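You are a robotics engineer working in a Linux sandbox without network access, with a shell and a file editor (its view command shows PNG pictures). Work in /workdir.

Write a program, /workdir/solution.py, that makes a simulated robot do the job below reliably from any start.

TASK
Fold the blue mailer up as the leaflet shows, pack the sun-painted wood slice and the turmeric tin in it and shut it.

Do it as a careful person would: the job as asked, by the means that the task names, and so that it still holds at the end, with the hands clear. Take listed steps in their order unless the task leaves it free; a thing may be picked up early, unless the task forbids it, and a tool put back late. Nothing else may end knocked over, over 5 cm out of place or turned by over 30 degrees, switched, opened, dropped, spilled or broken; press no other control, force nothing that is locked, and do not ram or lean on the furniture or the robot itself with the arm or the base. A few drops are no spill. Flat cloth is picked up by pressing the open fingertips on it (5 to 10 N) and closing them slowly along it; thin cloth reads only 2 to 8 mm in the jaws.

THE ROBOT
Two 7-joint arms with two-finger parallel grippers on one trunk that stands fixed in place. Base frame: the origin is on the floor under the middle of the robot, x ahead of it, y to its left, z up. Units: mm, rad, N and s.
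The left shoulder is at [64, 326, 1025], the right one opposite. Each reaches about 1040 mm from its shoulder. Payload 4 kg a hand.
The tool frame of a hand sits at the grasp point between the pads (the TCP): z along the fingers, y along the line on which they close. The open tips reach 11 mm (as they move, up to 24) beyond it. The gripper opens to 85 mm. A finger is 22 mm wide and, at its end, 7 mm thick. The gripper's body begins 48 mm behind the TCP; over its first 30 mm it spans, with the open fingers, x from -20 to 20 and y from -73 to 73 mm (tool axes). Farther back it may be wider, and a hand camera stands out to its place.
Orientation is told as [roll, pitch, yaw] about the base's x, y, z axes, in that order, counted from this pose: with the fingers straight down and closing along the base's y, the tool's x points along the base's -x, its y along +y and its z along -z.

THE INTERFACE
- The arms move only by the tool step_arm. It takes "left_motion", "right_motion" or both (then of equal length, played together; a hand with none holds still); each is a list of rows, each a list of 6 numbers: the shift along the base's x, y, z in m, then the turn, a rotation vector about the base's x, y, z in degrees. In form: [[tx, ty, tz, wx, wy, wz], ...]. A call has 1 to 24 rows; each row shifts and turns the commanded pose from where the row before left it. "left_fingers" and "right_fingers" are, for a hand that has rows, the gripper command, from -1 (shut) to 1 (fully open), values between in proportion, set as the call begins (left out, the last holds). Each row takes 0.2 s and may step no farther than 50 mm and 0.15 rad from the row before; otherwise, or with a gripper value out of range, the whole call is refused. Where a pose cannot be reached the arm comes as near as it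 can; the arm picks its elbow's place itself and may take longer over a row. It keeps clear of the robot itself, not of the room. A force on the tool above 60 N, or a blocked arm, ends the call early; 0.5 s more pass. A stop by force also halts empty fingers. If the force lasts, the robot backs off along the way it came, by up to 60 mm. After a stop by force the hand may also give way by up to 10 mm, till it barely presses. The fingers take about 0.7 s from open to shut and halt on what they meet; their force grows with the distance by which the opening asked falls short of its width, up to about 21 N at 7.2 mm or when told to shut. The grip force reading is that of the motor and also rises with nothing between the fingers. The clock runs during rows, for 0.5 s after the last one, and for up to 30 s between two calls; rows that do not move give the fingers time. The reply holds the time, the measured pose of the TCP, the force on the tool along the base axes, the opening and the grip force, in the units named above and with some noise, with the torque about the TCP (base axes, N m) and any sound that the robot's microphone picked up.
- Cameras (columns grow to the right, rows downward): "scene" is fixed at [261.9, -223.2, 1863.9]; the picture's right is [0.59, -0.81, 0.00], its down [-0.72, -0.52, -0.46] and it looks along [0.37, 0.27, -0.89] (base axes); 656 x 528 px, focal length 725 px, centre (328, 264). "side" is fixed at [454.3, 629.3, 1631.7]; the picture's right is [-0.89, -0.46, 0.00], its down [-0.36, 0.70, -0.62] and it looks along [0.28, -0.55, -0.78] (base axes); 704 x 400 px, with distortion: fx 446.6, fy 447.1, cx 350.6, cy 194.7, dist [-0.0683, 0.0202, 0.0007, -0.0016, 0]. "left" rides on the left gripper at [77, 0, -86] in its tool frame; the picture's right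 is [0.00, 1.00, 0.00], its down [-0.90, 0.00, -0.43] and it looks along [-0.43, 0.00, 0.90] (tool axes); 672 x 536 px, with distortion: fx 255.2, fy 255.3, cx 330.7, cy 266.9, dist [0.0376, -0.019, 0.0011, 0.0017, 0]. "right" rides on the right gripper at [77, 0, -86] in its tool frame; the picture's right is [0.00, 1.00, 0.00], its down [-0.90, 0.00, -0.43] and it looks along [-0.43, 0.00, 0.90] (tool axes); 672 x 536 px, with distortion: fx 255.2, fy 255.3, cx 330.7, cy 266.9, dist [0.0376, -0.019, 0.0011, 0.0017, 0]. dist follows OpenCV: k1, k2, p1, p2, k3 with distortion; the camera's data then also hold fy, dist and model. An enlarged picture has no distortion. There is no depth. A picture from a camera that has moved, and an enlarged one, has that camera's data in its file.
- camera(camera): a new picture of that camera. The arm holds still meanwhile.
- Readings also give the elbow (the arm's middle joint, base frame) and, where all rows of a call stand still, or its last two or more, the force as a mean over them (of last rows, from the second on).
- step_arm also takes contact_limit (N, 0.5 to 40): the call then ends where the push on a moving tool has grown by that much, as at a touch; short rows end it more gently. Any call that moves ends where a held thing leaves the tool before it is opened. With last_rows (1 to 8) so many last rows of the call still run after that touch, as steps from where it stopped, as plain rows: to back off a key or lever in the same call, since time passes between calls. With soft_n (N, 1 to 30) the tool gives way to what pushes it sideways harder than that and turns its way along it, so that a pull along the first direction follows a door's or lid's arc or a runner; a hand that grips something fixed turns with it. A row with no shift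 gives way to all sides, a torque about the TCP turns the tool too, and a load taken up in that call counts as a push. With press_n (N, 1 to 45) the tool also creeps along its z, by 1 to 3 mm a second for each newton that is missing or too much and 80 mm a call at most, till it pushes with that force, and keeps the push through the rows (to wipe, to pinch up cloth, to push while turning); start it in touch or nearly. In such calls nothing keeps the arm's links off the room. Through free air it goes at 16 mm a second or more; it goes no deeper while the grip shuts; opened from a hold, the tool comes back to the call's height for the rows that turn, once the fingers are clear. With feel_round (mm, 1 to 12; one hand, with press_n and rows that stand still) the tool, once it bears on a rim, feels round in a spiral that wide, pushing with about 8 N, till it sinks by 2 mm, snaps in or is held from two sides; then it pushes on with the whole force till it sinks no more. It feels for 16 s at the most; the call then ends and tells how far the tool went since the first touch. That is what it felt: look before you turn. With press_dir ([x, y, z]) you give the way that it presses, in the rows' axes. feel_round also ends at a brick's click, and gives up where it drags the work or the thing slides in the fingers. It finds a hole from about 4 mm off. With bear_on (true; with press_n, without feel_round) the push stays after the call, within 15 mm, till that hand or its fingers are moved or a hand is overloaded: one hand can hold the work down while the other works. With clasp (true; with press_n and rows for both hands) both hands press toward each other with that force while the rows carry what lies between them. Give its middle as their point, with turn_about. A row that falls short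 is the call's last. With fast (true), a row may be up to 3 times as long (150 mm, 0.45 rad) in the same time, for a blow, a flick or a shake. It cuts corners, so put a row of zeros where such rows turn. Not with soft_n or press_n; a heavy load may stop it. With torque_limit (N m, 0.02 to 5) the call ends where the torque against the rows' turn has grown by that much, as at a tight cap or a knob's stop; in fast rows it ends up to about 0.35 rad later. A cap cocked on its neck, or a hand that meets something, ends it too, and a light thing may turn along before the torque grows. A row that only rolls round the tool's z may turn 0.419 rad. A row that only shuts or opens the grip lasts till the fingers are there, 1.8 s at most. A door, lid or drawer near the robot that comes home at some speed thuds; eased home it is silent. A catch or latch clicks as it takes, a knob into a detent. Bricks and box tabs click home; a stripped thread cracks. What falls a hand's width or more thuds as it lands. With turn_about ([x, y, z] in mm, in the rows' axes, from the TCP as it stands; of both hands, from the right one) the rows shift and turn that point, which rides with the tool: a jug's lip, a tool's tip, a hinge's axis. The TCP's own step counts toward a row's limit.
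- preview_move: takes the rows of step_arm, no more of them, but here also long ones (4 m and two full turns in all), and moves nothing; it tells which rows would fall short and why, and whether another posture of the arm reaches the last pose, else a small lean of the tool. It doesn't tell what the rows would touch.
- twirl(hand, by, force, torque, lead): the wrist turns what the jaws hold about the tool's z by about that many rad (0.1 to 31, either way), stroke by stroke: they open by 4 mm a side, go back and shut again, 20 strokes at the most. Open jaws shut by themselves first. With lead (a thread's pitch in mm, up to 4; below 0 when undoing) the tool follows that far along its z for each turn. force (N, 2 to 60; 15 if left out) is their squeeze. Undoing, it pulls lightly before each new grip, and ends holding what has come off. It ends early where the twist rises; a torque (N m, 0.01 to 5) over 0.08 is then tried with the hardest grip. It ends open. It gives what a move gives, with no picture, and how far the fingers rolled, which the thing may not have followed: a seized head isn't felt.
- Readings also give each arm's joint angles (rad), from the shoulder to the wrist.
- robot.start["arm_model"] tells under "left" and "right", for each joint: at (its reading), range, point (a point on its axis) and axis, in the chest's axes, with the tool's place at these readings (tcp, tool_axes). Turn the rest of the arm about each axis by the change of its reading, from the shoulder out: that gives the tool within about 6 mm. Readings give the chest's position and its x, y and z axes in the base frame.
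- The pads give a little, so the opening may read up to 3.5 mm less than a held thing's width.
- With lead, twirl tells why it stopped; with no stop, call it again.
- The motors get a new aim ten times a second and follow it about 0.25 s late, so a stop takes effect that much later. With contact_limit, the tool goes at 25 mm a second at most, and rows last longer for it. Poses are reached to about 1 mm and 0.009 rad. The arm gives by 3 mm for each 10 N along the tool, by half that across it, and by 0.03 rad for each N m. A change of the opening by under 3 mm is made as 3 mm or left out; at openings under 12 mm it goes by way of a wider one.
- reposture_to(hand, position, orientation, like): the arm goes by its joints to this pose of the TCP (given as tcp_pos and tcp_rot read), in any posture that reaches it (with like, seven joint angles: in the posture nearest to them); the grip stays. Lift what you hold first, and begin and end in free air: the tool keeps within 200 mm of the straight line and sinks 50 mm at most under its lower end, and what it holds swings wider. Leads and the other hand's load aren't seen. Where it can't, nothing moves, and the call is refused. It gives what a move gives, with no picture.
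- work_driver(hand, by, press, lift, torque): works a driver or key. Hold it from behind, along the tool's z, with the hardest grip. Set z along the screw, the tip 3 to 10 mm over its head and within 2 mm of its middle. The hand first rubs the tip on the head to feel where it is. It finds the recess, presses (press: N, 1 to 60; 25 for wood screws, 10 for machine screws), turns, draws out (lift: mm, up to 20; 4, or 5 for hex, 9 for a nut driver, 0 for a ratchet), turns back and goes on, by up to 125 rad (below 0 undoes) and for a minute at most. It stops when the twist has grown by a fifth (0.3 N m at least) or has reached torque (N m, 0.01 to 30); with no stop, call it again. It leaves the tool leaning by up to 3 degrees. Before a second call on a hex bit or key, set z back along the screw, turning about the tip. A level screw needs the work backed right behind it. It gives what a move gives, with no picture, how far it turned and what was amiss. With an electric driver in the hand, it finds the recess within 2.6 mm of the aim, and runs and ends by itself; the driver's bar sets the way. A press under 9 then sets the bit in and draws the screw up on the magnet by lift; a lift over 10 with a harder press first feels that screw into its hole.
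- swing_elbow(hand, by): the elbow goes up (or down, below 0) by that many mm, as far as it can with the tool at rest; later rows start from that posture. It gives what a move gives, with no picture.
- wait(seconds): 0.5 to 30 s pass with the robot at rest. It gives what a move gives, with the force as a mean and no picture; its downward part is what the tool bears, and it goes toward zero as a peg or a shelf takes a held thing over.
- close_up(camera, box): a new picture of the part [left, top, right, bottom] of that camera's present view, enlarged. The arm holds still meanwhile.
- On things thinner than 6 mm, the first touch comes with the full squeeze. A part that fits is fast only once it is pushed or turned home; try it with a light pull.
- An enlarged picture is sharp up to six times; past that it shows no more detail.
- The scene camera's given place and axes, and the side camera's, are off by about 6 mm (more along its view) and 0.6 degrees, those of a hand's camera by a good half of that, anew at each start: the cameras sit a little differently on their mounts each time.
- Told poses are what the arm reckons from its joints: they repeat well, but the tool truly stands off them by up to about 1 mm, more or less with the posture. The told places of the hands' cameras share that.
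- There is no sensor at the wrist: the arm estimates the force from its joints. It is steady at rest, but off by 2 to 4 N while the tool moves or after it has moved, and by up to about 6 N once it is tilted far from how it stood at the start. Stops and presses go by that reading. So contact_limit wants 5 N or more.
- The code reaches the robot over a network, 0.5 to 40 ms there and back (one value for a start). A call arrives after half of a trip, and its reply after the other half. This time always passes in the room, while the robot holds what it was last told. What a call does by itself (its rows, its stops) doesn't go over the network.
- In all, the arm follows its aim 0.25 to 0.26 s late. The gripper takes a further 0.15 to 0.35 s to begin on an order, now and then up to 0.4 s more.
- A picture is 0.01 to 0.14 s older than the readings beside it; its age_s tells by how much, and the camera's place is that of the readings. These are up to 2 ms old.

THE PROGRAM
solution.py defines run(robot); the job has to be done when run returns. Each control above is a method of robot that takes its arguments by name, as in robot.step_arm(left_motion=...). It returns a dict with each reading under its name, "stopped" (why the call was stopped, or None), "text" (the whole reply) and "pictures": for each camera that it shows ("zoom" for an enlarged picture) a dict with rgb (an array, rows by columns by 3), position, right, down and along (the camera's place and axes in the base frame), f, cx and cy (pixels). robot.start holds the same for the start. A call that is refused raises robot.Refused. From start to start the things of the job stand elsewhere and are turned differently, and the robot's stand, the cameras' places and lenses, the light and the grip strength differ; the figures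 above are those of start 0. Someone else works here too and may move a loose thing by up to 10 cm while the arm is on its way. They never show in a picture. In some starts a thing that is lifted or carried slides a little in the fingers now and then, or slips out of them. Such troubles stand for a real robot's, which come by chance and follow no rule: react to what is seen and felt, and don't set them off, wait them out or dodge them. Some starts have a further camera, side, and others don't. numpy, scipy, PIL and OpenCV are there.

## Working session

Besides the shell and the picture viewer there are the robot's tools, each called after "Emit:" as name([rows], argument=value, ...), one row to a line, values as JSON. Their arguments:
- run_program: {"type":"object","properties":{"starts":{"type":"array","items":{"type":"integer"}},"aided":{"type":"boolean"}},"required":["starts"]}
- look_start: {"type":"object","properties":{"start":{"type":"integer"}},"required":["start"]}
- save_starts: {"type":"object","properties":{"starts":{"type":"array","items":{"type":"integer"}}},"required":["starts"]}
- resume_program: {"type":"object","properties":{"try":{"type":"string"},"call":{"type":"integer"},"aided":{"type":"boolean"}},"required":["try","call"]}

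Start 0 reads:
clock: 0.0
left_tcp_pos: [464.8, 282.6, 1080.1]
left_tcp_rot: [0.0, -0.002, 0.004]
left_contact_force: [0.0, 0.0, 0.0]
left_moment: [0.0, 0.0, 0.0]
left_grip_width: 85.3
left_grip_force: 0.1
left_joint angles: [2.363, -0.77, 1.384, 1.511, 0.768, 1.742, 2.251]
left_elbow: [272.9, 525.0, 1331.0]
right_tcp_pos: [325.1, -556.8, 1064.1]
right_tcp_rot: [0.0, -0.002, 0.002]
right_contact_force: [0.0, 0.0, 0.0]
right_moment: [0.0, 0.0, 0.0]
right_grip_width: 85.3
right_grip_force: 0.2
right_joint angles: [-0.56, 0.096, 0.169, 1.7, -0.017, 1.346, -2.409]
right_elbow: [92.1, -357.1, 1444.1]
chest position: [-0.0, -0.0, 1024.8]
chest axes: [[1.0, 0.0004, 0.0], [-0.0004, 1.0, 0.0], [0.0, 0.0, 1.0]]
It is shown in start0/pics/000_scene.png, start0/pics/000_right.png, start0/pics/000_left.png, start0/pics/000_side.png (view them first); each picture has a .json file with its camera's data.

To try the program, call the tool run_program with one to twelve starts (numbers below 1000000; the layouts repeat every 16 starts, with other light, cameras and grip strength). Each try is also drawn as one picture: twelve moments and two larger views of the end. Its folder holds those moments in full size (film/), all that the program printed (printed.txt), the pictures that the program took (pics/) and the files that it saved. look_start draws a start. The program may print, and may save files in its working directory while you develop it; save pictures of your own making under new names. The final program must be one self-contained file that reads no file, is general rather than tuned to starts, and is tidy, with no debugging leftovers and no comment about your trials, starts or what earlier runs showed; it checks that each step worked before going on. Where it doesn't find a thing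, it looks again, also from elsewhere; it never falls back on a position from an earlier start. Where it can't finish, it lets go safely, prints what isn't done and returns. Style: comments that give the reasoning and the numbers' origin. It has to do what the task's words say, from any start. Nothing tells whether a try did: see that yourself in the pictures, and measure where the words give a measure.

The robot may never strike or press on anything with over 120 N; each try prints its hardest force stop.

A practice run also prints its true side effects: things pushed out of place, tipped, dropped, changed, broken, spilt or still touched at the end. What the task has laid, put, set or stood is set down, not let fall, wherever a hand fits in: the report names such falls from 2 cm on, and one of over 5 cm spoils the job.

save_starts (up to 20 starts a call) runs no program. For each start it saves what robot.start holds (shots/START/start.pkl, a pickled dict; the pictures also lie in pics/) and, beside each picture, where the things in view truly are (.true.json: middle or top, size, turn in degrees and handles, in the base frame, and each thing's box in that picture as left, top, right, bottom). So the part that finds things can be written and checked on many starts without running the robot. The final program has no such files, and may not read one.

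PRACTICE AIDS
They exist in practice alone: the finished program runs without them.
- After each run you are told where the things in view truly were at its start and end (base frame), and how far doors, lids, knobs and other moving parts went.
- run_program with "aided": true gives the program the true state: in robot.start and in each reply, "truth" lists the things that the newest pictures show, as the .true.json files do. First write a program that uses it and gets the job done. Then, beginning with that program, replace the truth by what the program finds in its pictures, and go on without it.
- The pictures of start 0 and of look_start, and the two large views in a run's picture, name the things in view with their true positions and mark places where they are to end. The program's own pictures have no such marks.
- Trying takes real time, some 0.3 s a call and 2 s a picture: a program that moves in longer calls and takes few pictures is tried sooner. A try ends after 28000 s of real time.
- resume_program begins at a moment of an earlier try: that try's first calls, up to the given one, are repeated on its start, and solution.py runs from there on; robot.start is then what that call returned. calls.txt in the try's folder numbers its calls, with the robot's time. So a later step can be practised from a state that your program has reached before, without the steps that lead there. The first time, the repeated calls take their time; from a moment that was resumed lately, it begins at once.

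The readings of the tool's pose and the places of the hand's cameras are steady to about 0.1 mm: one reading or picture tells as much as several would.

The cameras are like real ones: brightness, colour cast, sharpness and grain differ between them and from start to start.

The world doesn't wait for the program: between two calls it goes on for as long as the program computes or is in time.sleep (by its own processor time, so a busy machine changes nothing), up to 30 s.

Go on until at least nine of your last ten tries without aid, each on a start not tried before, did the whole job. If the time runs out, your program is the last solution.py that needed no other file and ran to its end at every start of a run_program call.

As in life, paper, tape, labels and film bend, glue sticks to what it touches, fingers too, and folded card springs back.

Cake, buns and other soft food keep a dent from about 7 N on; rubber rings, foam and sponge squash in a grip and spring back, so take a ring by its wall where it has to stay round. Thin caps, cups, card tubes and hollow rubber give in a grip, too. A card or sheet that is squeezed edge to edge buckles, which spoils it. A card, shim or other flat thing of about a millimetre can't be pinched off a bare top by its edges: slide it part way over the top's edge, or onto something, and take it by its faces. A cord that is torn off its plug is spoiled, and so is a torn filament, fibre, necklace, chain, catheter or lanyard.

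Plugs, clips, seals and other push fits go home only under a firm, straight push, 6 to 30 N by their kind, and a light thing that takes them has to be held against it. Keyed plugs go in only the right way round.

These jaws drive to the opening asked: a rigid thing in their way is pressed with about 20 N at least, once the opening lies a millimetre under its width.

```bash
cd /workdir && ls -laR . | head -50 && cat start0/pics/*.json && nproc && free -g && python3 -c "import cv2, scipy, numpy; print(cv2.__version__, scipy.__version__, numpy.__version__)"
```

```text
.:
total 16
drwxr-xr-x  4 agent agent 4096 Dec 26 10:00 .
drwxr-xr-x 22 root  root  4096 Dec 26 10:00 ..
drwxr-xr-x  2 agent agent 4096 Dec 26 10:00 pics
drwxr-xr-x  3 agent agent 4096 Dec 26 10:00 start0

./pics:
total 8
drwxr-xr-x 2 agent agent 4096 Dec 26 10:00 .
drwxr-xr-x 4 agent agent 4096 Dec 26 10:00 ..

./start0:
total 12
drwxr-xr-x 3 agent agent 4096 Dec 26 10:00 .
drwxr-xr-x 4 agent agent 4096 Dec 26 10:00 ..
drwxr-xr-x 2 agent agent 4096 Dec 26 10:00 pics

./start0/pics:
total 2124
drwxr-xr-x 2 agent agent   4096 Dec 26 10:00 .
drwxr-xr-x 3 agent agent   4096 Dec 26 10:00 ..
-rw-r--r-- 1 agent agent    271 Jan  1  1970 000_left.json
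-rw-r--r-- 1 agent agent 532221 Jan  1  1970 000_left.png
-rw-r--r-- 1 agent agent    272 Jan  1  1970 000_right.json
-rw-r--r-- 1 agent agent 480199 Jan  1  1970 000_right.png
-rw-r--r-- 1 agent agent    197 Jan  1  1970 000_scene.json
-rw-r--r-- 1 agent agent 649517 Jan  1  1970 000_scene.png
-rw-r--r-- 1 agent agent    274 Jan  1  1970 000_side.json
-rw-r--r-- 1 agent agent 482248 Jan  1  1970 000_side.png
{"position": [387.9, 282.5, 1165.7], "right": [-0.0043, 1.0, -0.0019], "down": [0.9016, 0.0047, 0.4325], "along": [0.4325, 0.0001, -0.9016], "f": 255.2, "cx": 330.7, "cy": 266.9, "fy": 255.3, "dist": [0.0376, -0.019, 0.0011, 0.0017, 0], "model": "radial", "age_s": 0.054}{"position": [248.3, -556.4, 1150.5], "right": [-0.0013, 1.0, -0.0015], "down": [0.9016, 0.0018, 0.4325], "along": [0.4325, -0.0008, -0.9016], "f": 255.2, "cx": 330.7, "cy": 266.9, "fy": 255.3, "dist": [0.0376, -0.019, 0.0011, 0.0017, 0], "model": "radial", "age_s": 0.03}{"position": [261.9, -223.2, 1863.9], "right": [0.5895, -0.8077, 0.0], "down": [-0.7182, -0.5242, -0.4575], "along": [0.3695, 0.2697, -0.8892], "f": 725.3, "cx": 328.0, "cy": 264.0, "age_s": 0.059}{"position": [454.3, 629.3, 1631.7], "right": [-0.8902, -0.4556, 0.0], "down": [-0.3571, 0.6977, -0.621], "along": [0.2829, -0.5528, -0.7838], "f": 446.6, "cx": 350.6, "cy": 194.7, "fy": 447.1, "dist": [-0.0683, 0.0202, 0.0007, -0.0016, 0], "model": "radial", "age_s": 0.06}2
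               total        used        free      shared  buff/cache   available
Mem:               3           0           3           0           0           3
Swap:              0           0           0
4.12.0 1.16.1 2.3.5
```

View /workdir/start0/pics/000_scene.png

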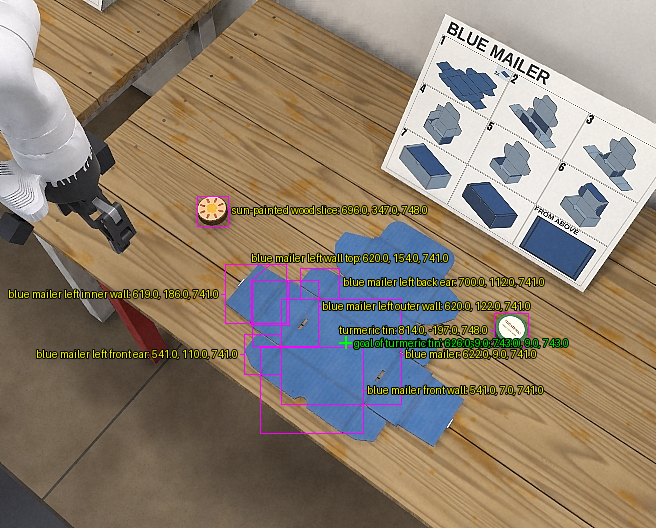

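View /workdir/start0/pics/000_right.png

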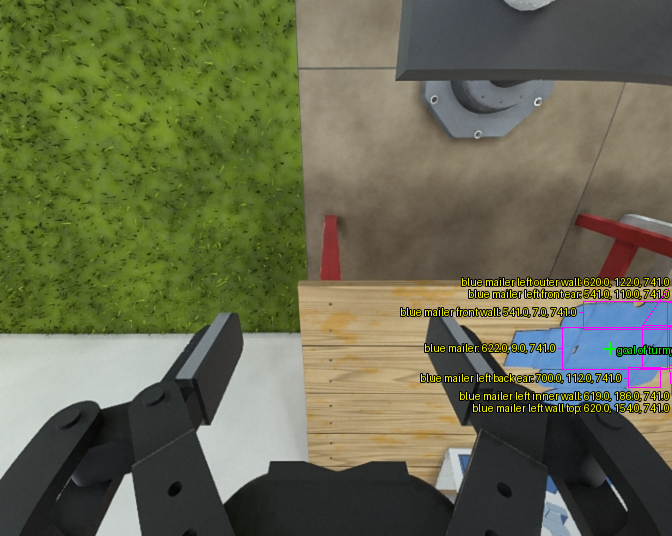

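View /workdir/start0/pics/000_left.png

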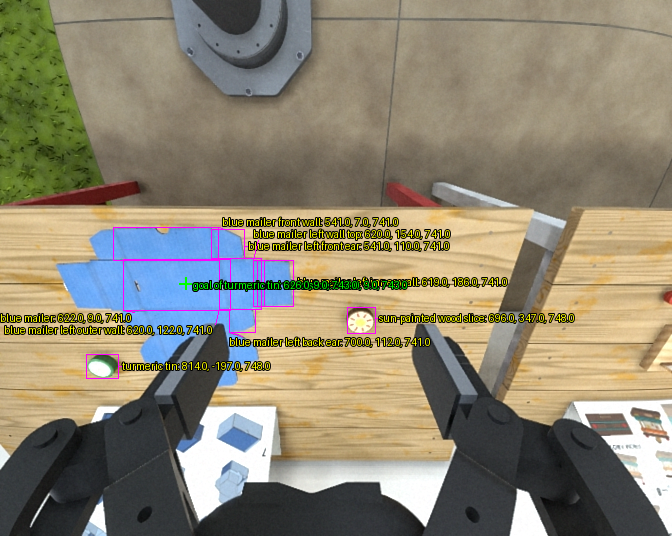

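View /workdir/start0/pics/000_side.png

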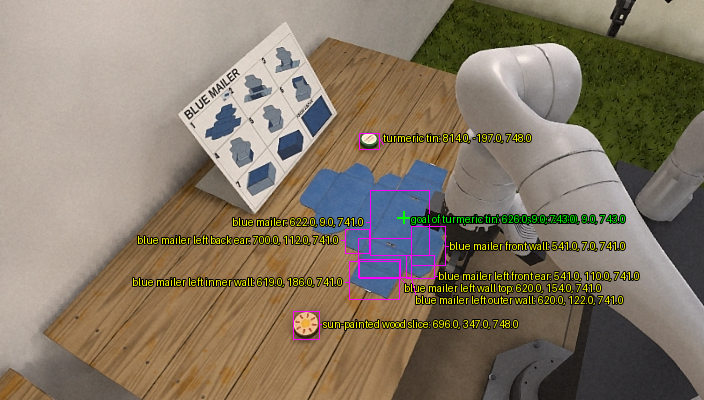

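Emit:
save_starts(starts=[0,1,2,3,4,5,6,7,8,9,10,11,12,13,14,15])

```text
shots/0: start.pkl, pics/000_scene.true.json, pics/000_right.true.json, pics/000_left.true.json, pics/000_side.true.json
shots/1: start.pkl, pics/000_scene.true.json, pics/000_right.true.json, pics/000_left.true.json, pics/000_side.true.json
shots/2: start.pkl, pics/000_scene.true.json, pics/000_right.true.json, pics/000_left.true.json, pics/000_side.true.json
shots/3: start.pkl, pics/000_scene.true.json, pics/000_right.true.json, pics/000_left.true.json, pics/000_side.true.json
shots/4: start.pkl, pics/000_scene.true.json, pics/000_right.true.json, pics/000_left.true.json, pics/000_side.true.json
shots/5: start.pkl, pics/000_scene.true.json, pics/000_right.true.json, pics/000_left.true.json, pics/000_side.true.json
shots/6: start.pkl, pics/000_scene.true.json, pics/000_right.true.json, pics/000_left.true.json, pics/000_side.true.json
shots/7: start.pkl, pics/000_scene.true.json, pics/000_right.true.json, pics/000_left.true.json, pics/000_side.true.json
shots/8: start.pkl, pics/000_scene.true.json, pics/000_right.true.json, pics/000_left.true.json, pics/000_side.true.json
shots/9: start.pkl, pics/000_scene.true.json, pics/000_right.true.json, pics/000_left.true.json, pics/000_side.true.json
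shots/10: start.pkl, pics/000_scene.true.json, pics/000_right.true.json, pics/000_left.true.json, pics/000_side.true.json
shots/11: start.pkl, pics/000_scene.true.json, pics/000_right.true.json, pics/000_left.true.json, pics/000_side.true.json
shots/12: start.pkl, pics/000_scene.true.json, pics/000_right.true.json, pics/000_left.true.json, pics/000_side.true.json
shots/13: start.pkl, pics/000_scene.true.json, pics/000_right.true.json, pics/000_left.true.json, pics/000_side.true.json
shots/14: start.pkl, pics/000_scene.true.json, pics/000_right.true.json, pics/000_left.true.json, pics/000_side.true.json
shots/15: start.pkl, pics/000_scene.true.json, pics/000_right.true.json, pics/000_left.true.json, pics/000_side.true.json
```

```bash
cd /workdir && ls shots/0 shots/0/pics && cat shots/0/pics/000_scene.true.json && echo && python3 -c "
import pickle,pprint
s=pickle.load(open('shots/0/start.pkl','rb'))
for k,v in s.items():
    if k=='pictures':
        for c,p in v.items(): print(c,{a:(b if a!='rgb' else b.shape) for a,b in p.items()})
    else: print(k, v)
"
```

```text
shots/0:
pics
start.pkl

shots/0/pics:
000_left.json
000_left.png
000_left.true.json
000_right.json
000_right.png
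000_right.true.json
000_scene.json
000_scene.png
000_scene.true.json
000_side.json
000_side.png
000_side.true.json
{"time_s": 0.0, "things": [{"name": "blue mailer", "centre": [622.0, 9.0, 741.0], "size": [166.0, 103.0, 3.0], "yaw": -89.0, "tilt": 0, "foot_top_z": [740.0, 743.0], "box": [281, 299, 401, 404]}, {"name": "sun-painted wood slice", "centre": [696.0, 347.0, 748.0], "size": [54.0, 54.0, 16.0], "yaw": -61.0, "tilt": 0, "foot_top_z": [740.0, 756.0], "box": [197, 196, 228, 226]}, {"name": "blue mailer inside", "top": [626.0, 9.0, 743.0], "size": [122.0, 76.0], "yaw": -89.0}, {"name": "turmeric tin", "centre": [814.0, -197.0, 748.0], "size": [53.0, 53.0, 17.0], "yaw": -102.0, "tilt": 0, "foot_top_z": [740.0, 757.0], "box": [494, 313, 528, 347]}, {"name": "blue mailer left inner wall", "centre": [619.0, 186.0, 741.0], "handles": [[619.0, 208.0, 741.0]], "moves": "turns", "axis": [1.0, 0.01, 0.0], "pivot": [620.0, 158.0, 741.0], "now": -0.0, "shut_open": [90.0, 0.0], "box": [225, 264, 286, 323]}, {"name": "blue mailer left front ear", "centre": [541.0, 110.0, 741.0], "handles": [[544.0, 127.0, 741.0]], "moves": "turns", "axis": [1.0, 0.01, 0.0], "pivot": [539.0, 87.0, 741.0], "now": -0.0, "shut_open": [90.0, 0.0], "box": [244, 334, 281, 374]}, {"name": "blue mailer left wall top", "centre": [620.0, 154.0, 741.0], "moves": "turns", "axis": [1.0, 0.01, 0.0], "pivot": [620.0, 151.0, 741.0], "now": -0.0, "shut_open": [90.0, 0.0], "box": [251, 280, 289, 325]}, {"name": "blue mailer left outer wall", "centre": [620.0, 122.0, 741.0], "moves": "turns", "axis": [1.0, 0.01, 0.0], "pivot": [621.0, 92.0, 741.0], "now": -0.0, "shut_open": [90.0, 0.0], "box": [252, 280, 318, 346]}, {"name": "blue mailer front wall", "centre": [541.0, 7.0, 741.0], "moves": "turns", "axis": [-0.01,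 1.0, 0.0], "pivot": [570.0, 8.0, 741.0], "now": 0.0, "shut_open": [90.0, 0.0], "box": [260, 347, 363, 433]}, {"name": "blue mailer left back ear", "centre": [700.0, 112.0, 741.0], "handles": [[696.0, 129.0, 741.0]], "moves": "turns", "axis": [1.0, 0.01, 0.0], "pivot": [702.0, 90.0, 741.0], "now": 0.0, "shut_open": [90.0, 0.0], "box": [300, 268, 339, 299]}]}
stopped None
text clock: 0.0
left_tcp_pos: [464.8, 282.6, 1080.1]
left_tcp_rot: [0.0, -0.002, 0.004]
left_contact_force: [0.0, 0.0, 0.0]
left_moment: [0.0, 0.0, 0.0]
left_grip_width: 85.3
left_grip_force: 0.1
left_joint angles: [2.363, -0.77, 1.384, 1.511, 0.768, 1.742, 2.251]
left_elbow: [272.9, 525.0, 1331.0]
right_tcp_pos: [325.1, -556.8, 1064.1]
right_tcp_rot: [0.0, -0.002, 0.002]
right_contact_force: [0.0, 0.0, 0.0]
right_moment: [0.0, 0.0, 0.0]
right_grip_width: 85.3
right_grip_force: 0.2
right_joint angles: [-0.56, 0.096, 0.169, 1.7, -0.017, 1.346, -2.409]
right_elbow: [92.1, -357.1, 1444.1]
chest position: [-0.0, -0.0, 1024.8]
chest axes: [[1.0, 0.0004, 0.0], [-0.0004, 1.0, 0.0], [0.0, 0.0, 1.0]]
clock 0.0
left_tcp_pos [464.8, 282.6, 1080.1]
left_tcp_rot [0.0, -0.002, 0.004]
left_contact_force [0.0, 0.0, 0.0]
left_moment [0.0, 0.0, 0.0]
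left_grip_width 85.3
left_grip_force 0.1
left_joint angles [2.363, -0.77, 1.384, 1.511, 0.768, 1.742, 2.251]
left_elbow [272.9, 525.0, 1331.0]
right_tcp_pos [325.1, -556.8, 1064.1]
right_tcp_rot [0.0, -0.002, 0.002]
right_contact_force [0.0, 0.0, 0.0]
right_moment [0.0, 0.0, 0.0]
right_grip_width 85.3
right_grip_force 0.2
right_joint angles [-0.56, 0.096, 0.169, 1.7, -0.017, 1.346, -2.409]
right_elbow [92.1, -357.1, 1444.1]
chest position [-0.0, -0.0, 1024.8]
chest axes [[1.0, 0.0004, 0.0], [-0.0004, 1.0, 0.0], [0.0, 0.0, 1.0]]
scene {'position': array([ 261.9, -223.2, 1863.9]), 'right': array([ 0.5895, -0.8077,  0.    ]), 'down': array([-0.7182, -0.5242, -0.4575]), 'along': array([ 0.3695,  0.2697, -0.8892]), 'f': 725.3, 'cx': 328.0, 'cy': 264.0, 'age_s': 0.059, 'rgb': (528, 656, 3)}
right {'position': array([ 248.3, -556.4, 1150.5]), 'right': array([-0.0013,  1.    , -0.0015]), 'down': array([0.9016, 0.0018, 0.4325]), 'along': array([ 4.325e-01, -8.000e-04, -9.016e-01]), 'f': 255.2, 'cx': 330.7, 'cy': 266.9, 'fy': 255.3, 'dist': array([ 0.0376, -0.019 ,  0.0011,  0.0017,  0.    ]), 'model': 'radial', 'age_s': 0.03, 'rgb': (536, 672, 3)}
left {'position': array([ 387.9,  282.5, 1165.7]), 'right': array([-0.0043,  1.    , -0.0019]), 'down': array([0.9016, 0.0047, 0.4325]), 'along': array([ 4.325e-01,  1.000e-04, -9.016e-01]), 'f': 255.2, 'cx': 330.7, 'cy': 266.9, 'fy': 255.3, 'dist': array([ 0.0376, -0.019 ,  0.0011,  0.0017,  0.    ]), 'model': 'radial', 'age_s': 0.054, 'rgb': (536, 672, 3)}
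side {'position': array([ 454.3,  629.3, 1631.7]), 'right': array([-0.8902, -0.4556,  0.    ]), 'down': array([-0.3571,  0.6977, -0.621 ]), 'along': array([ 0.2829, -0.5528, -0.7838]), 'f': 446.6, 'cx': 350.6, 'cy': 194.7, 'fy': 447.1, 'dist': array([-0.0683,  0.0202,  0.0007, -0.0016,  0.    ]), 'model': 'radial', 'age_s': 0.06, 'rgb': (400, 704, 3)}
arm_model {'left': {'at': [2.36318, -0.77039, 1.3837, 1.51163, 0.76847, 1.74201, 2.252], 'range': [[-3.05433, 3.05433], [-2.19911, 2.19911], [-3.05433, 3.05433], [0.03491, 2.53073], [-3.05433, 3.05433], [-2.04204, 2.04204], [-3.05433, 3.05433]], 'point': [[60.0, 330.0, -128.4], [63.8, 326.2, 0.0], [172.6, 424.5, 151.0], [272.9, 525.1, 306.3], [398.7, 363.7, 346.5], [464.6, 282.8, 364.7], [464.7, 282.5, 197.2]], 'axis': [[0.0, 0.0, -1.0], [0.7021, -0.7121, 0.0], [0.4959, 0.489, 0.7176], [0.6327, 0.3626, -0.6843], [0.6231, -0.7631, 0.1717], [0.7745, 0.6326, 0.0006], [0.0014, -0.0007, -1.0]], 'slides': [False, False, False, False, False, False, False], 'tcp': [464.9, 282.4, 55.2], 'tool_axes': [[-1.0, -0.0036, -0.0014], [-0.0036, 1.0, -0.0007], [0.0014, -0.0007, -1.0]]}, 'right': {'at': [-0.56095, 0.09634, 0.16912, 1.6996, -0.01693, 1.34617, -2.40786], 'range': [[-3.05433, 3.05433], [-2.19911, 2.19911], [-3.05433, 3.05433], [0.03491, 2.53073], [-3.05433, 3.05433], [-2.04204, 2.04204], [-3.05433, 3.05433]], 'point': [[60.0, -330.0, -128.4], [57.1, -334.6, 0.0], [70.9, -350.7, 209.4], [92.3, -356.7, 418.7], [247.5, -487.9, 372.3], [324.4, -556.9, 348.8], [324.7, -556.9, 181.4]], 'axis': [[0.0, 0.0, 1.0], [0.5319, 0.8468, 0.0], [-0.0814, 0.0511, -0.9954], [0.6663, 0.7455, -0.0162], [-0.7246, 0.6524, 0.2219], [0.6692, 0.7431, 0.0003], [-0.0009, 0.0004, 1.0]], 'slides': [False, False, False, False, False, False, False], 'tcp': [324.8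, -556.9, 39.3], 'tool_axes': [[-1.0, -0.0006, -0.0009], [-0.0006, 1.0, -0.0004], [0.0009, -0.0004, -1.0]]}}
```

```bash
cd /workdir && cat > tools_sum.py <<'E'
import json,pickle,glob,sys
for s in map(int,sys.argv[1:]):
    st=pickle.load(open(f'shots/{s}/start.pkl','rb'))
    print('==',s,list(st['pictures']),st['left_tcp_pos'],st['right_tcp_pos'],st['chest position'], st['pictures']['scene']['position'])
    seen={}
    for f in glob.glob(f'shots/{s}/pics/*.true.json'):
        for t in json.load(open(f))['things']:
            seen[t['name']]=t
    for n,t in sorted(seen.items()):
        print('   ',n,{k:v for k,v in t.items() if k in('centre','top','size','yaw','pivot','foot_top_z','handles')})
E
python3 tools_sum.py 0 1 2 3 | cut -c1-220
python3 tools_sum.py 4 5 6 7 8 9 10 11 12 13 14 15 | grep -v "mailer left\|mailer right\|mailer front\|mailer back\|mailer lid"| cut -c1-200
python3 -c "
from PIL import Image
ims=[Image.open(f'shots/{s}/pics/000_scene.png') for s in range(16)]
print([i.size for i in ims])
W=Image.new('RGB',(4*500,4*400))
for k,i in enumerate(ims):
    i=i.copy(); i.thumbnail((500,400)); W.paste(i,(k%4*500,k//4*400))
W.save('pics/all_scene.png')
"
```

```text
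== 0 ['scene', 'right', 'left', 'side'] [464.8, 282.6, 1080.1] [325.1, -556.8, 1064.1] [-0.0, -0.0, 1024.8] [ 261.9 -223.2 1863.9]
    blue mailer {'centre': [622.0, 9.0, 741.0], 'size': [166.0, 103.0, 3.0], 'yaw': -89.0, 'foot_top_z': [740.0, 743.0]}
    blue mailer front wall {'centre': [541.0, 7.0, 741.0], 'pivot': [570.0, 8.0, 741.0]}
    blue mailer inside {'top': [626.0, 9.0, 743.0], 'size': [122.0, 76.0], 'yaw': -89.0}
    blue mailer left back ear {'centre': [700.0, 112.0, 741.0], 'handles': [[696.0, 129.0, 741.0]], 'pivot': [702.0, 90.0, 741.0]}
    blue mailer left front ear {'centre': [541.0, 110.0, 741.0], 'handles': [[544.0, 127.0, 741.0]], 'pivot': [539.0, 87.0, 741.0]}
    blue mailer left inner wall {'centre': [619.0, 186.0, 741.0], 'handles': [[619.0, 208.0, 741.0]], 'pivot': [620.0, 158.0, 741.0]}
    blue mailer left outer wall {'centre': [620.0, 122.0, 741.0], 'pivot': [621.0, 92.0, 741.0]}
    blue mailer left wall top {'centre': [620.0, 154.0, 741.0], 'pivot': [620.0, 151.0, 741.0]}
    sun-painted wood slice {'centre': [696.0, 347.0, 748.0], 'size': [54.0, 54.0, 16.0], 'yaw': -61.0, 'foot_top_z': [740.0, 756.0]}
    turmeric tin {'centre': [814.0, -197.0, 748.0], 'size': [53.0, 53.0, 17.0], 'yaw': -102.0, 'foot_top_z': [740.0, 757.0]}
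== 1 ['scene', 'right', 'left', 'side'] [418.1, 639.5, 975.4] [469.8, -273.4, 1074.2] [-0.1, 0.0, 1024.8] [ 394.    27.1 1856.3]
    blue mailer {'centre': [599.0, -21.0, 741.0], 'size': [166.0, 103.0, 3.0], 'yaw': -91.0, 'foot_top_z': [740.0, 743.0]}
    blue mailer front wall {'centre': [518.0, -19.0, 741.0], 'pivot': [548.0, -20.0, 741.0]}
    blue mailer inside {'top': [603.0, -21.0, 743.0], 'size': [122.0, 76.0], 'yaw': -91.0}
    blue mailer right back ear {'centre': [677.0, -125.0, 741.0], 'handles': [[672.0, -142.0, 741.0]], 'pivot': [679.0, -102.0, 741.0]}
    blue mailer right front ear {'centre': [517.0, -121.0, 741.0], 'handles': [[521.0, -138.0, 741.0]], 'pivot': [516.0, -99.0, 741.0]}
    blue mailer right inner wall {'centre': [595.0, -198.0, 741.0], 'handles': [[595.0, -220.0, 741.0]], 'pivot': [596.0, -170.0, 741.0]}
    blue mailer right outer wall {'centre': [597.0, -134.0, 741.0], 'pivot': [597.0, -104.0, 741.0]}
    blue mailer right wall top {'centre': [596.0, -166.0, 741.0], 'pivot': [596.0, -163.0, 741.0]}
    sun-painted wood slice {'centre': [730.0, 212.0, 748.0], 'size': [54.0, 54.0, 16.0], 'yaw': -62.0, 'foot_top_z': [740.0, 756.0]}
    turmeric tin {'centre': [608.0, -297.0, 748.0], 'size': [53.0, 53.0, 17.0], 'yaw': -71.0, 'foot_top_z': [740.0, 757.0]}
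== 2 ['scene', 'right', 'left', 'side'] [479.0, 257.3, 1023.1] [426.2, -630.6, 1019.2] [0.1, 0.1, 1024.8] [ 444.8 -205.9 1889.6]
    blue mailer {'centre': [624.0, 69.0, 741.0], 'size': [166.0, 103.0, 3.0], 'yaw': -104.0, 'foot_top_z': [740.0, 743.0]}
    blue mailer back wall {'centre': [703.0, 50.0, 741.0], 'pivot': [674.0, 57.0, 741.0]}
    blue mailer front wall {'centre': [546.0, 89.0, 741.0], 'pivot': [574.0, 82.0, 741.0]}
    blue mailer inside {'top': [628.0, 68.0, 743.0], 'size': [122.0, 76.0], 'yaw': -104.0}
    blue mailer left back ear {'centre': [726.0, 150.0, 741.0], 'handles': [[726.0, 167.0, 741.0]], 'pivot': [723.0, 127.0, 741.0]}
    blue mailer left front ear {'centre': [572.0, 188.0, 741.0], 'handles': [[579.0, 204.0, 741.0]], 'pivot': [564.0, 167.0, 741.0]}
    blue mailer left inner wall {'centre': [667.0, 242.0, 741.0], 'handles': [[672.0, 263.0, 741.0]], 'pivot': [660.0, 214.0, 741.0]}
    blue mailer left lid wing {'centre': [802.0, 121.0, 741.0], 'handles': [[817.0, 139.0, 741.0]], 'pivot': [795.0, 101.0, 741.0]}
    blue mailer left outer wall {'centre': [651.0, 179.0, 741.0], 'pivot': [644.0, 150.0, 741.0]}
    blue mailer left wall top {'centre': [659.0, 211.0, 741.0], 'pivot': [658.0, 208.0, 741.0]}
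    blue mailer right front ear {'centre': [522.0, -11.0, 741.0], 'handles': [[522.0, -28.0, 741.0]], 'pivot': [525.0, 12.0, 741.0]}
    blue mailer right outer wall {'centre': [597.0, -40.0, 741.0], 'pivot': [604.0, -11.0, 741.0]}
    blue mailer right wall top {'centre': [589.0, -72.0, 741.0], 'pivot': [589.0, -69.0, 741.0]}
    sun-painted wood slice {'centre': [629.0, 323.0, 748.0], 'size': [54.0, 54.0, 16.0], 'yaw': -99.0, 'foot_top_z': [740.0, 756.0]}
    turmeric tin {'centre': [761.0, -300.0, 748.0], 'size': [53.0, 53.0, 17.0], 'yaw': -72.0, 'foot_top_z': [740.0, 757.0]}
== 3 ['scene', 'right', 'left', 'side'] [392.3, 667.6, 1017.5] [496.0, -221.4, 980.2] [0.1, 0.1, 1024.9] [ 410.   383.6 1883.2]
    blue mailer {'centre': [617.0, 39.0, 741.0], 'size': [166.0, 103.0, 3.0], 'yaw': -100.0, 'foot_top_z': [740.0, 743.0]}
    blue mailer back wall {'centre': [697.0, 26.0, 741.0], 'pivot': [668.0, 31.0, 741.0]}
    blue mailer front wall {'centre': [538.0, 53.0, 741.0], 'pivot': [566.0, 48.0, 741.0]}
    blue mailer inside {'top': [621.0, 39.0, 743.0], 'size': [122.0, 76.0], 'yaw': -100.0}
    blue mailer left front ear {'centre': [556.0, 154.0, 741.0], 'handles': [[563.0, 170.0, 741.0]], 'pivot': [550.0, 132.0, 741.0]}
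    blue mailer lid {'centre': [775.0, 12.0, 741.0], 'pivot': [726.0, 21.0, 741.0]}
    blue mailer right back ear {'centre': [678.0, -75.0, 741.0], 'handles': [[671.0, -91.0, 741.0]], 'pivot': [684.0, -53.0, 741.0]}
    blue mailer right front ear {'centre': [521.0, -48.0, 741.0], 'handles': [[522.0, -65.0, 741.0]], 'pivot': [523.0, -26.0, 741.0]}
    blue mailer right inner wall {'centre': [587.0, -136.0, 741.0], 'handles': [[583.0, -157.0, 741.0]], 'pivot': [592.0, -108.0, 741.0]}
    blue mailer right lid wing {'centre': [760.0, -80.0, 741.0], 'handles': [[766.0, -102.0, 741.0]], 'pivot': [761.0, -58.0, 741.0]}
    blue mailer right outer wall {'centre': [598.0, -72.0, 741.0], 'pivot': [603.0, -43.0, 741.0]}
    blue mailer right wall top {'centre': [592.0, -104.0, 741.0], 'pivot': [593.0, -101.0, 741.0]}
    sun-painted wood slice {'centre': [810.0, 303.0, 748.0], 'size': [54.0, 54.0, 16.0], 'yaw': -110.0, 'foot_top_z': [740.0, 756.0]}
    turmeric tin {'centre': [574.0, -313.0, 748.0], 'size': [53.0, 53.0, 17.0], 'yaw': -120.0, 'foot_top_z': [740.0, 757.0]}
== 4 ['scene', 'right', 'left', 'side'] [502.9, 206.6, 994.6] [508.1, -191.3, 1036.1] [-0.1, -0.0, 1024.6] [ 403.4 -211.9 1723.4]
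    blue mailer {'centre': [602.0, -7.0, 741.0], 'size': [166.0, 103.0, 3.0], 'yaw': -82.0, 'foot_top_z': [740.0, 743.0]}
    blue mailer inside {'top': [606.0, -7.0, 743.0], 'size': [122.0, 76.0], 'yaw': -82.0}
    sun-painted wood slice {'centre': [652.0, 319.0, 748.0], 'size': [54.0, 54.0, 16.0], 'yaw': -125.0, 'foot_top_z': [740.0, 756.0]}
    turmeric tin {'centre': [637.0, -331.0, 748.0], 'size': [53.0, 53.0, 17.0], 'yaw': -109.0, 'foot_top_z': [740.0, 757.0]}
== 5 ['scene', 'right', 'left', 'side'] [395.0, 662.6, 1021.0] [408.5, -648.1, 977.2] [0.1, 0.1, 1024.7] [ 785.5 -203.  2050.7]
    blue mailer {'centre': [616.0, 17.0, 741.0], 'size': [166.0, 103.0, 3.0], 'yaw': -106.0, 'foot_top_z': [740.0, 743.0]}
    blue mailer inside {'top': [620.0, 16.0, 743.0], 'size': [122.0, 76.0], 'yaw': -106.0}
    sun-painted wood slice {'centre': [725.0, 302.0, 748.0], 'size': [54.0, 54.0, 16.0], 'yaw': -87.0, 'foot_top_z': [740.0, 756.0]}
    turmeric tin {'centre': [691.0, -283.0, 748.0], 'size': [53.0, 53.0, 17.0], 'yaw': -71.0, 'foot_top_z': [740.0, 757.0]}
== 6 ['scene', 'right', 'left', 'side'] [511.1, 184.5, 1047.0] [511.0, -185.2, 1029.4] [0.0, 0.1, 1024.7] [ 542.6  -21.7 1755.2]
    blue mailer {'centre': [621.0, -43.0, 741.0], 'size': [166.0, 103.0, 3.0], 'yaw': -122.0, 'foot_top_z': [740.0, 743.0]}
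    blue mailer inside {'top': [624.0, -45.0, 743.0], 'size': [122.0, 76.0], 'yaw': -122.0}
    sun-painted wood slice {'centre': [729.0, 349.0, 748.0], 'size': [54.0, 54.0, 16.0], 'yaw': -64.0, 'foot_top_z': [740.0, 756.0]}
    turmeric tin {'centre': [686.0, -303.0, 748.0], 'size': [53.0, 53.0, 17.0], 'yaw': -109.0, 'foot_top_z': [740.0, 757.0]}
== 7 ['scene', 'right', 'left', 'side'] [520.6, 154.6, 994.1] [493.2, -228.9, 1006.6] [0.1, 0.1, 1024.9] [ 591.    44.4 1812.7]
    blue mailer {'centre': [625.0, -59.0, 741.0], 'size': [166.0, 103.0, 3.0], 'yaw': -59.0, 'foot_top_z': [740.0, 743.0]}
    blue mailer inside {'top': [628.0, -57.0, 743.0], 'size': [122.0, 76.0], 'yaw': -59.0}
    sun-painted wood slice {'centre': [594.0, 312.0, 748.0], 'size': [54.0, 54.0, 16.0], 'yaw': -82.0, 'foot_top_z': [740.0, 756.0]}
    turmeric tin {'centre': [730.0, -310.0, 748.0], 'size': [53.0, 53.0, 17.0], 'yaw': -91.0, 'foot_top_z': [740.0, 757.0]}
== 8 ['scene', 'right', 'left', 'side'] [539.8, 264.1, 1008.4] [389.5, -668.0, 1004.1] [-0.2, -0.0, 1024.8] [ 223.9 -139.7 2178.3]
    blue mailer {'centre': [614.0, -28.0, 741.0], 'size': [166.0, 103.0, 3.0], 'yaw': -95.0, 'foot_top_z': [740.0, 743.0]}
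    blue mailer inside {'top': [618.0, -29.0, 743.0], 'size': [122.0, 76.0], 'yaw': -95.0}
    sun-painted wood slice {'centre': [663.0, 227.0, 748.0], 'size': [54.0, 54.0, 16.0], 'yaw': -118.0, 'foot_top_z': [740.0, 756.0]}
    turmeric tin {'centre': [732.0, -265.0, 748.0], 'size': [53.0, 53.0, 17.0], 'yaw': -103.0, 'foot_top_z': [740.0, 757.0]}
== 9 ['scene', 'right', 'left', 'side'] [497.6, 218.4, 991.2] [402.2, -656.9, 994.4] [0.0, -0.0, 1024.9] [ 415.5 -241.8 1897.8]
    blue mailer {'centre': [626.0, 8.0, 741.0], 'size': [166.0, 103.0, 3.0], 'yaw': -55.0, 'foot_top_z': [740.0, 743.0]}
    blue mailer inside {'top': [629.0, 10.0, 743.0], 'size': [122.0, 76.0], 'yaw': -55.0}
    blue mailer tuck flap {'centre': [820.0, 143.0, 741.0], 'handles': [[835.0, 153.0, 741.0]], 'pivot': [799.0, 128.0, 741.0]}
    sun-painted wood slice {'centre': [612.0, 261.0, 748.0], 'size': [54.0, 54.0, 16.0], 'yaw': -117.0, 'foot_top_z': [740.0, 756.0]}
    turmeric tin {'centre': [776.0, -300.0, 748.0], 'size': [53.0, 53.0, 17.0], 'yaw': -114.0, 'foot_top_z': [740.0, 757.0]}
== 10 ['scene', 'right', 'left', 'side'] [503.5, 204.1, 1019.5] [521.8, -150.0, 1003.4] [0.0, -0.0, 1024.8] [ 339.  -213.5 2063. ]
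    blue mailer {'centre': [598.0, 32.0, 741.0], 'size': [166.0, 103.0, 3.0], 'yaw': -85.0, 'foot_top_z': [740.0, 743.0]}
    blue mailer inside {'top': [602.0, 32.0, 743.0], 'size': [122.0, 76.0], 'yaw': -85.0}
    sun-painted wood slice {'centre': [765.0, 315.0, 748.0], 'size': [54.0, 54.0, 16.0], 'yaw': -95.0, 'foot_top_z': [740.0, 756.0]}
    turmeric tin {'centre': [587.0, -247.0, 748.0], 'size': [53.0, 53.0, 17.0], 'yaw': -102.0, 'foot_top_z': [740.0, 757.0]}
== 11 ['scene', 'right', 'left', 'side'] [493.7, 227.0, 1036.4] [491.1, -233.3, 1068.7] [0.1, -0.1, 1024.9] [ 541.  -163.6 1716.4]
    blue mailer {'centre': [611.0, -18.0, 741.0], 'size': [166.0, 103.0, 3.0], 'yaw': -104.0, 'foot_top_z': [740.0, 743.0]}
    blue mailer inside {'top': [615.0, -19.0, 743.0], 'size': [122.0, 76.0], 'yaw': -104.0}
    sun-painted wood slice {'centre': [755.0, 260.0, 748.0], 'size': [54.0, 54.0, 16.0], 'yaw': -55.0, 'foot_top_z': [740.0, 756.0]}
    turmeric tin {'centre': [724.0, -308.0, 748.0], 'size': [53.0, 53.0, 17.0], 'yaw': -100.0, 'foot_top_z': [740.0, 757.0]}
== 12 ['scene', 'right', 'left', 'side'] [323.7, 556.7, 1071.2] [483.2, -249.2, 1046.7] [-0.1, -0.0, 1024.8] [ 417.7  247.9 1901.6]
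    blue mailer {'centre': [623.0, -54.0, 741.0], 'size': [166.0, 103.0, 3.0], 'yaw': -74.0, 'foot_top_z': [740.0, 743.0]}
    blue mailer inside {'top': [627.0, -53.0, 743.0], 'size': [122.0, 76.0], 'yaw': -74.0}
    sun-painted wood slice {'centre': [811.0, 327.0, 748.0], 'size': [54.0, 54.0, 16.0], 'yaw': -65.0, 'foot_top_z': [740.0, 756.0]}
    turmeric tin {'centre': [633.0, -342.0, 748.0], 'size': [53.0, 53.0, 17.0], 'yaw': -106.0, 'foot_top_z': [740.0, 757.0]}
== 13 ['scene', 'right', 'left', 'side'] [529.4, 274.4, 988.5] [427.2, -169.8, 1057.8] [0.1, -0.1, 1024.7] [ 492.4   33.  1758.7]
    blue mailer {'centre': [603.0, 36.0, 741.0], 'size': [166.0, 103.0, 3.0], 'yaw': -85.0, 'foot_top_z': [740.0, 743.0]}
    blue mailer inside {'top': [607.0, 37.0, 743.0], 'size': [122.0, 76.0], 'yaw': -85.0}
    sun-painted wood slice {'centre': [614.0, 322.0, 748.0], 'size': [54.0, 54.0, 16.0], 'yaw': -69.0, 'foot_top_z': [740.0, 756.0]}
    turmeric tin {'centre': [686.0, -259.0, 748.0], 'size': [53.0, 53.0, 17.0], 'yaw': -106.0, 'foot_top_z': [740.0, 757.0]}
== 14 ['scene', 'right', 'left', 'side'] [512.9, 179.3, 1001.3] [490.4, -234.5, 1031.4] [0.0, -0.0, 1024.8] [ 353.   -82.5 1681.6]
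    blue mailer {'centre': [610.0, -5.0, 741.0], 'size': [166.0, 103.0, 3.0], 'yaw': -86.0, 'foot_top_z': [740.0, 743.0]}
    blue mailer inside {'top': [614.0, -5.0, 743.0], 'size': [122.0, 76.0], 'yaw': -86.0}
    sun-painted wood slice {'centre': [742.0, 230.0, 748.0], 'size': [54.0, 54.0, 16.0], 'yaw': -127.0, 'foot_top_z': [740.0, 756.0]}
    turmeric tin {'centre': [707.0, -315.0, 748.0], 'size': [53.0, 53.0, 17.0], 'yaw': -54.0, 'foot_top_z': [740.0, 757.0]}
== 15 ['scene', 'right', 'left', 'side'] [505.3, 199.8, 1036.6] [480.6, -254.2, 1066.9] [-0.2, 0.2, 1024.8] [ 496.1   97.6 1786. ]
    blue mailer {'centre': [633.0, -19.0, 741.0], 'size': [166.0, 103.0, 3.0], 'yaw': -83.0, 'foot_top_z': [740.0, 743.0]}
    blue mailer inside {'top': [637.0, -18.0, 743.0], 'size': [122.0, 76.0], 'yaw': -83.0}
    sun-painted wood slice {'centre': [713.0, 345.0, 748.0], 'size': [54.0, 54.0, 16.0], 'yaw': -82.0, 'foot_top_z': [740.0, 756.0]}
    turmeric tin {'centre': [657.0, -342.0, 748.0], 'size': [53.0, 53.0, 17.0], 'yaw': -128.0, 'foot_top_z': [740.0, 757.0]}
[(656, 528), (656, 528), (656, 528), (656, 528), (656, 528), (656, 528), (656, 528), (656, 528), (656, 528), (656, 528), (656, 528), (656, 528), (656, 528), (656, 528), (656, 528), (656, 528)]
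```

View /workdir/pics/all_scene.png

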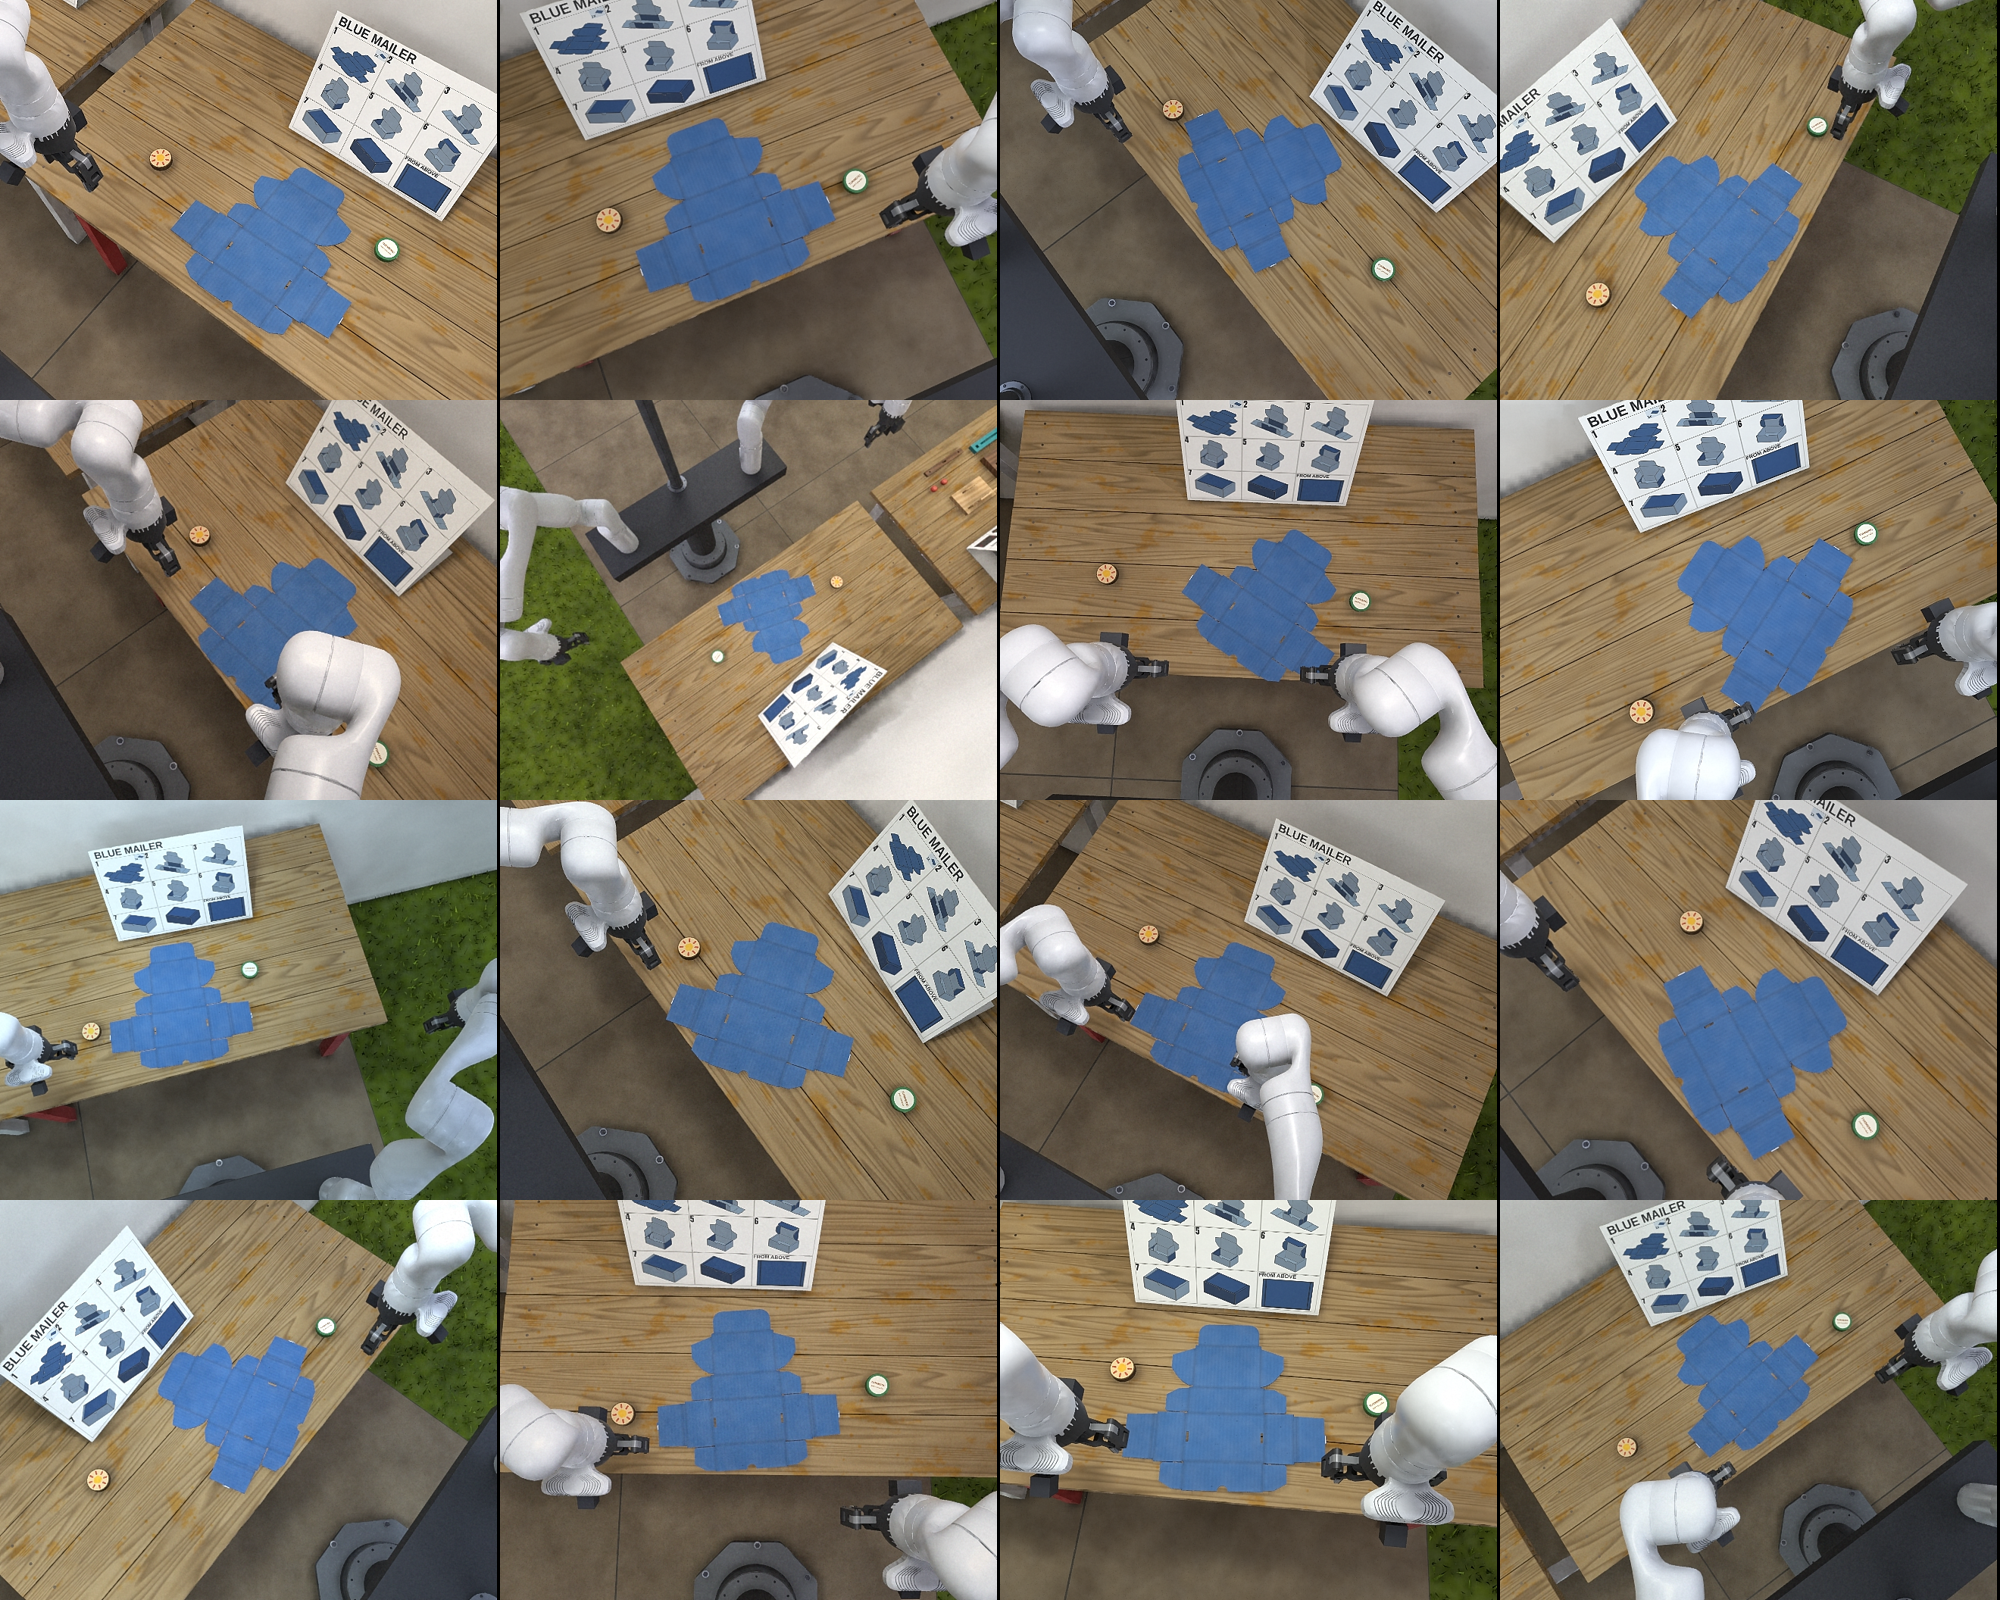

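```bash
cd /workdir && cat > solution.py <<'E'
import numpy as np, pickle
from PIL import Image
def run(robot):
    print([m for m in dir(robot) if not m.startswith('_')])
    def cu(c,b,n):
        r=robot.close_up(camera=c,box=b)
        p=r['pictures']['zoom']
        print(n,p['rgb'].shape,{k:v for k,v in p.items() if k!='rgb'}, r['clock'])
        Image.fromarray(p['rgb']).save(n+'.png')
        return r
    r=cu('scene',[380,10,656,295],'leaf')
    print(r['text']); print(r.keys())
    cu('scene',[425,30,535,120],'leaf1')
    cu('scene',[495,75,585,165],'leaf2')
    cu('scene',[570,110,656,195],'leaf3')
    cu('scene',[400,85,485,160],'leaf4')
    cu('scene',[470,120,555,195],'leaf5')
    cu('scene',[540,160,630,235],'leaf6')
    cu('scene',[385,125,470,200],'leaf7')
    cu('scene',[450,165,535,245],'leaf8')
    cu('scene',[510,200,610,295],'leaf9')
    cu('scene',[215,210,475,455],'blank')
    cu('scene',[220,255,330,345],'blankL')
    cu('scene',[360,350,470,450],'blankR')
E
```

```text
(no output)
```

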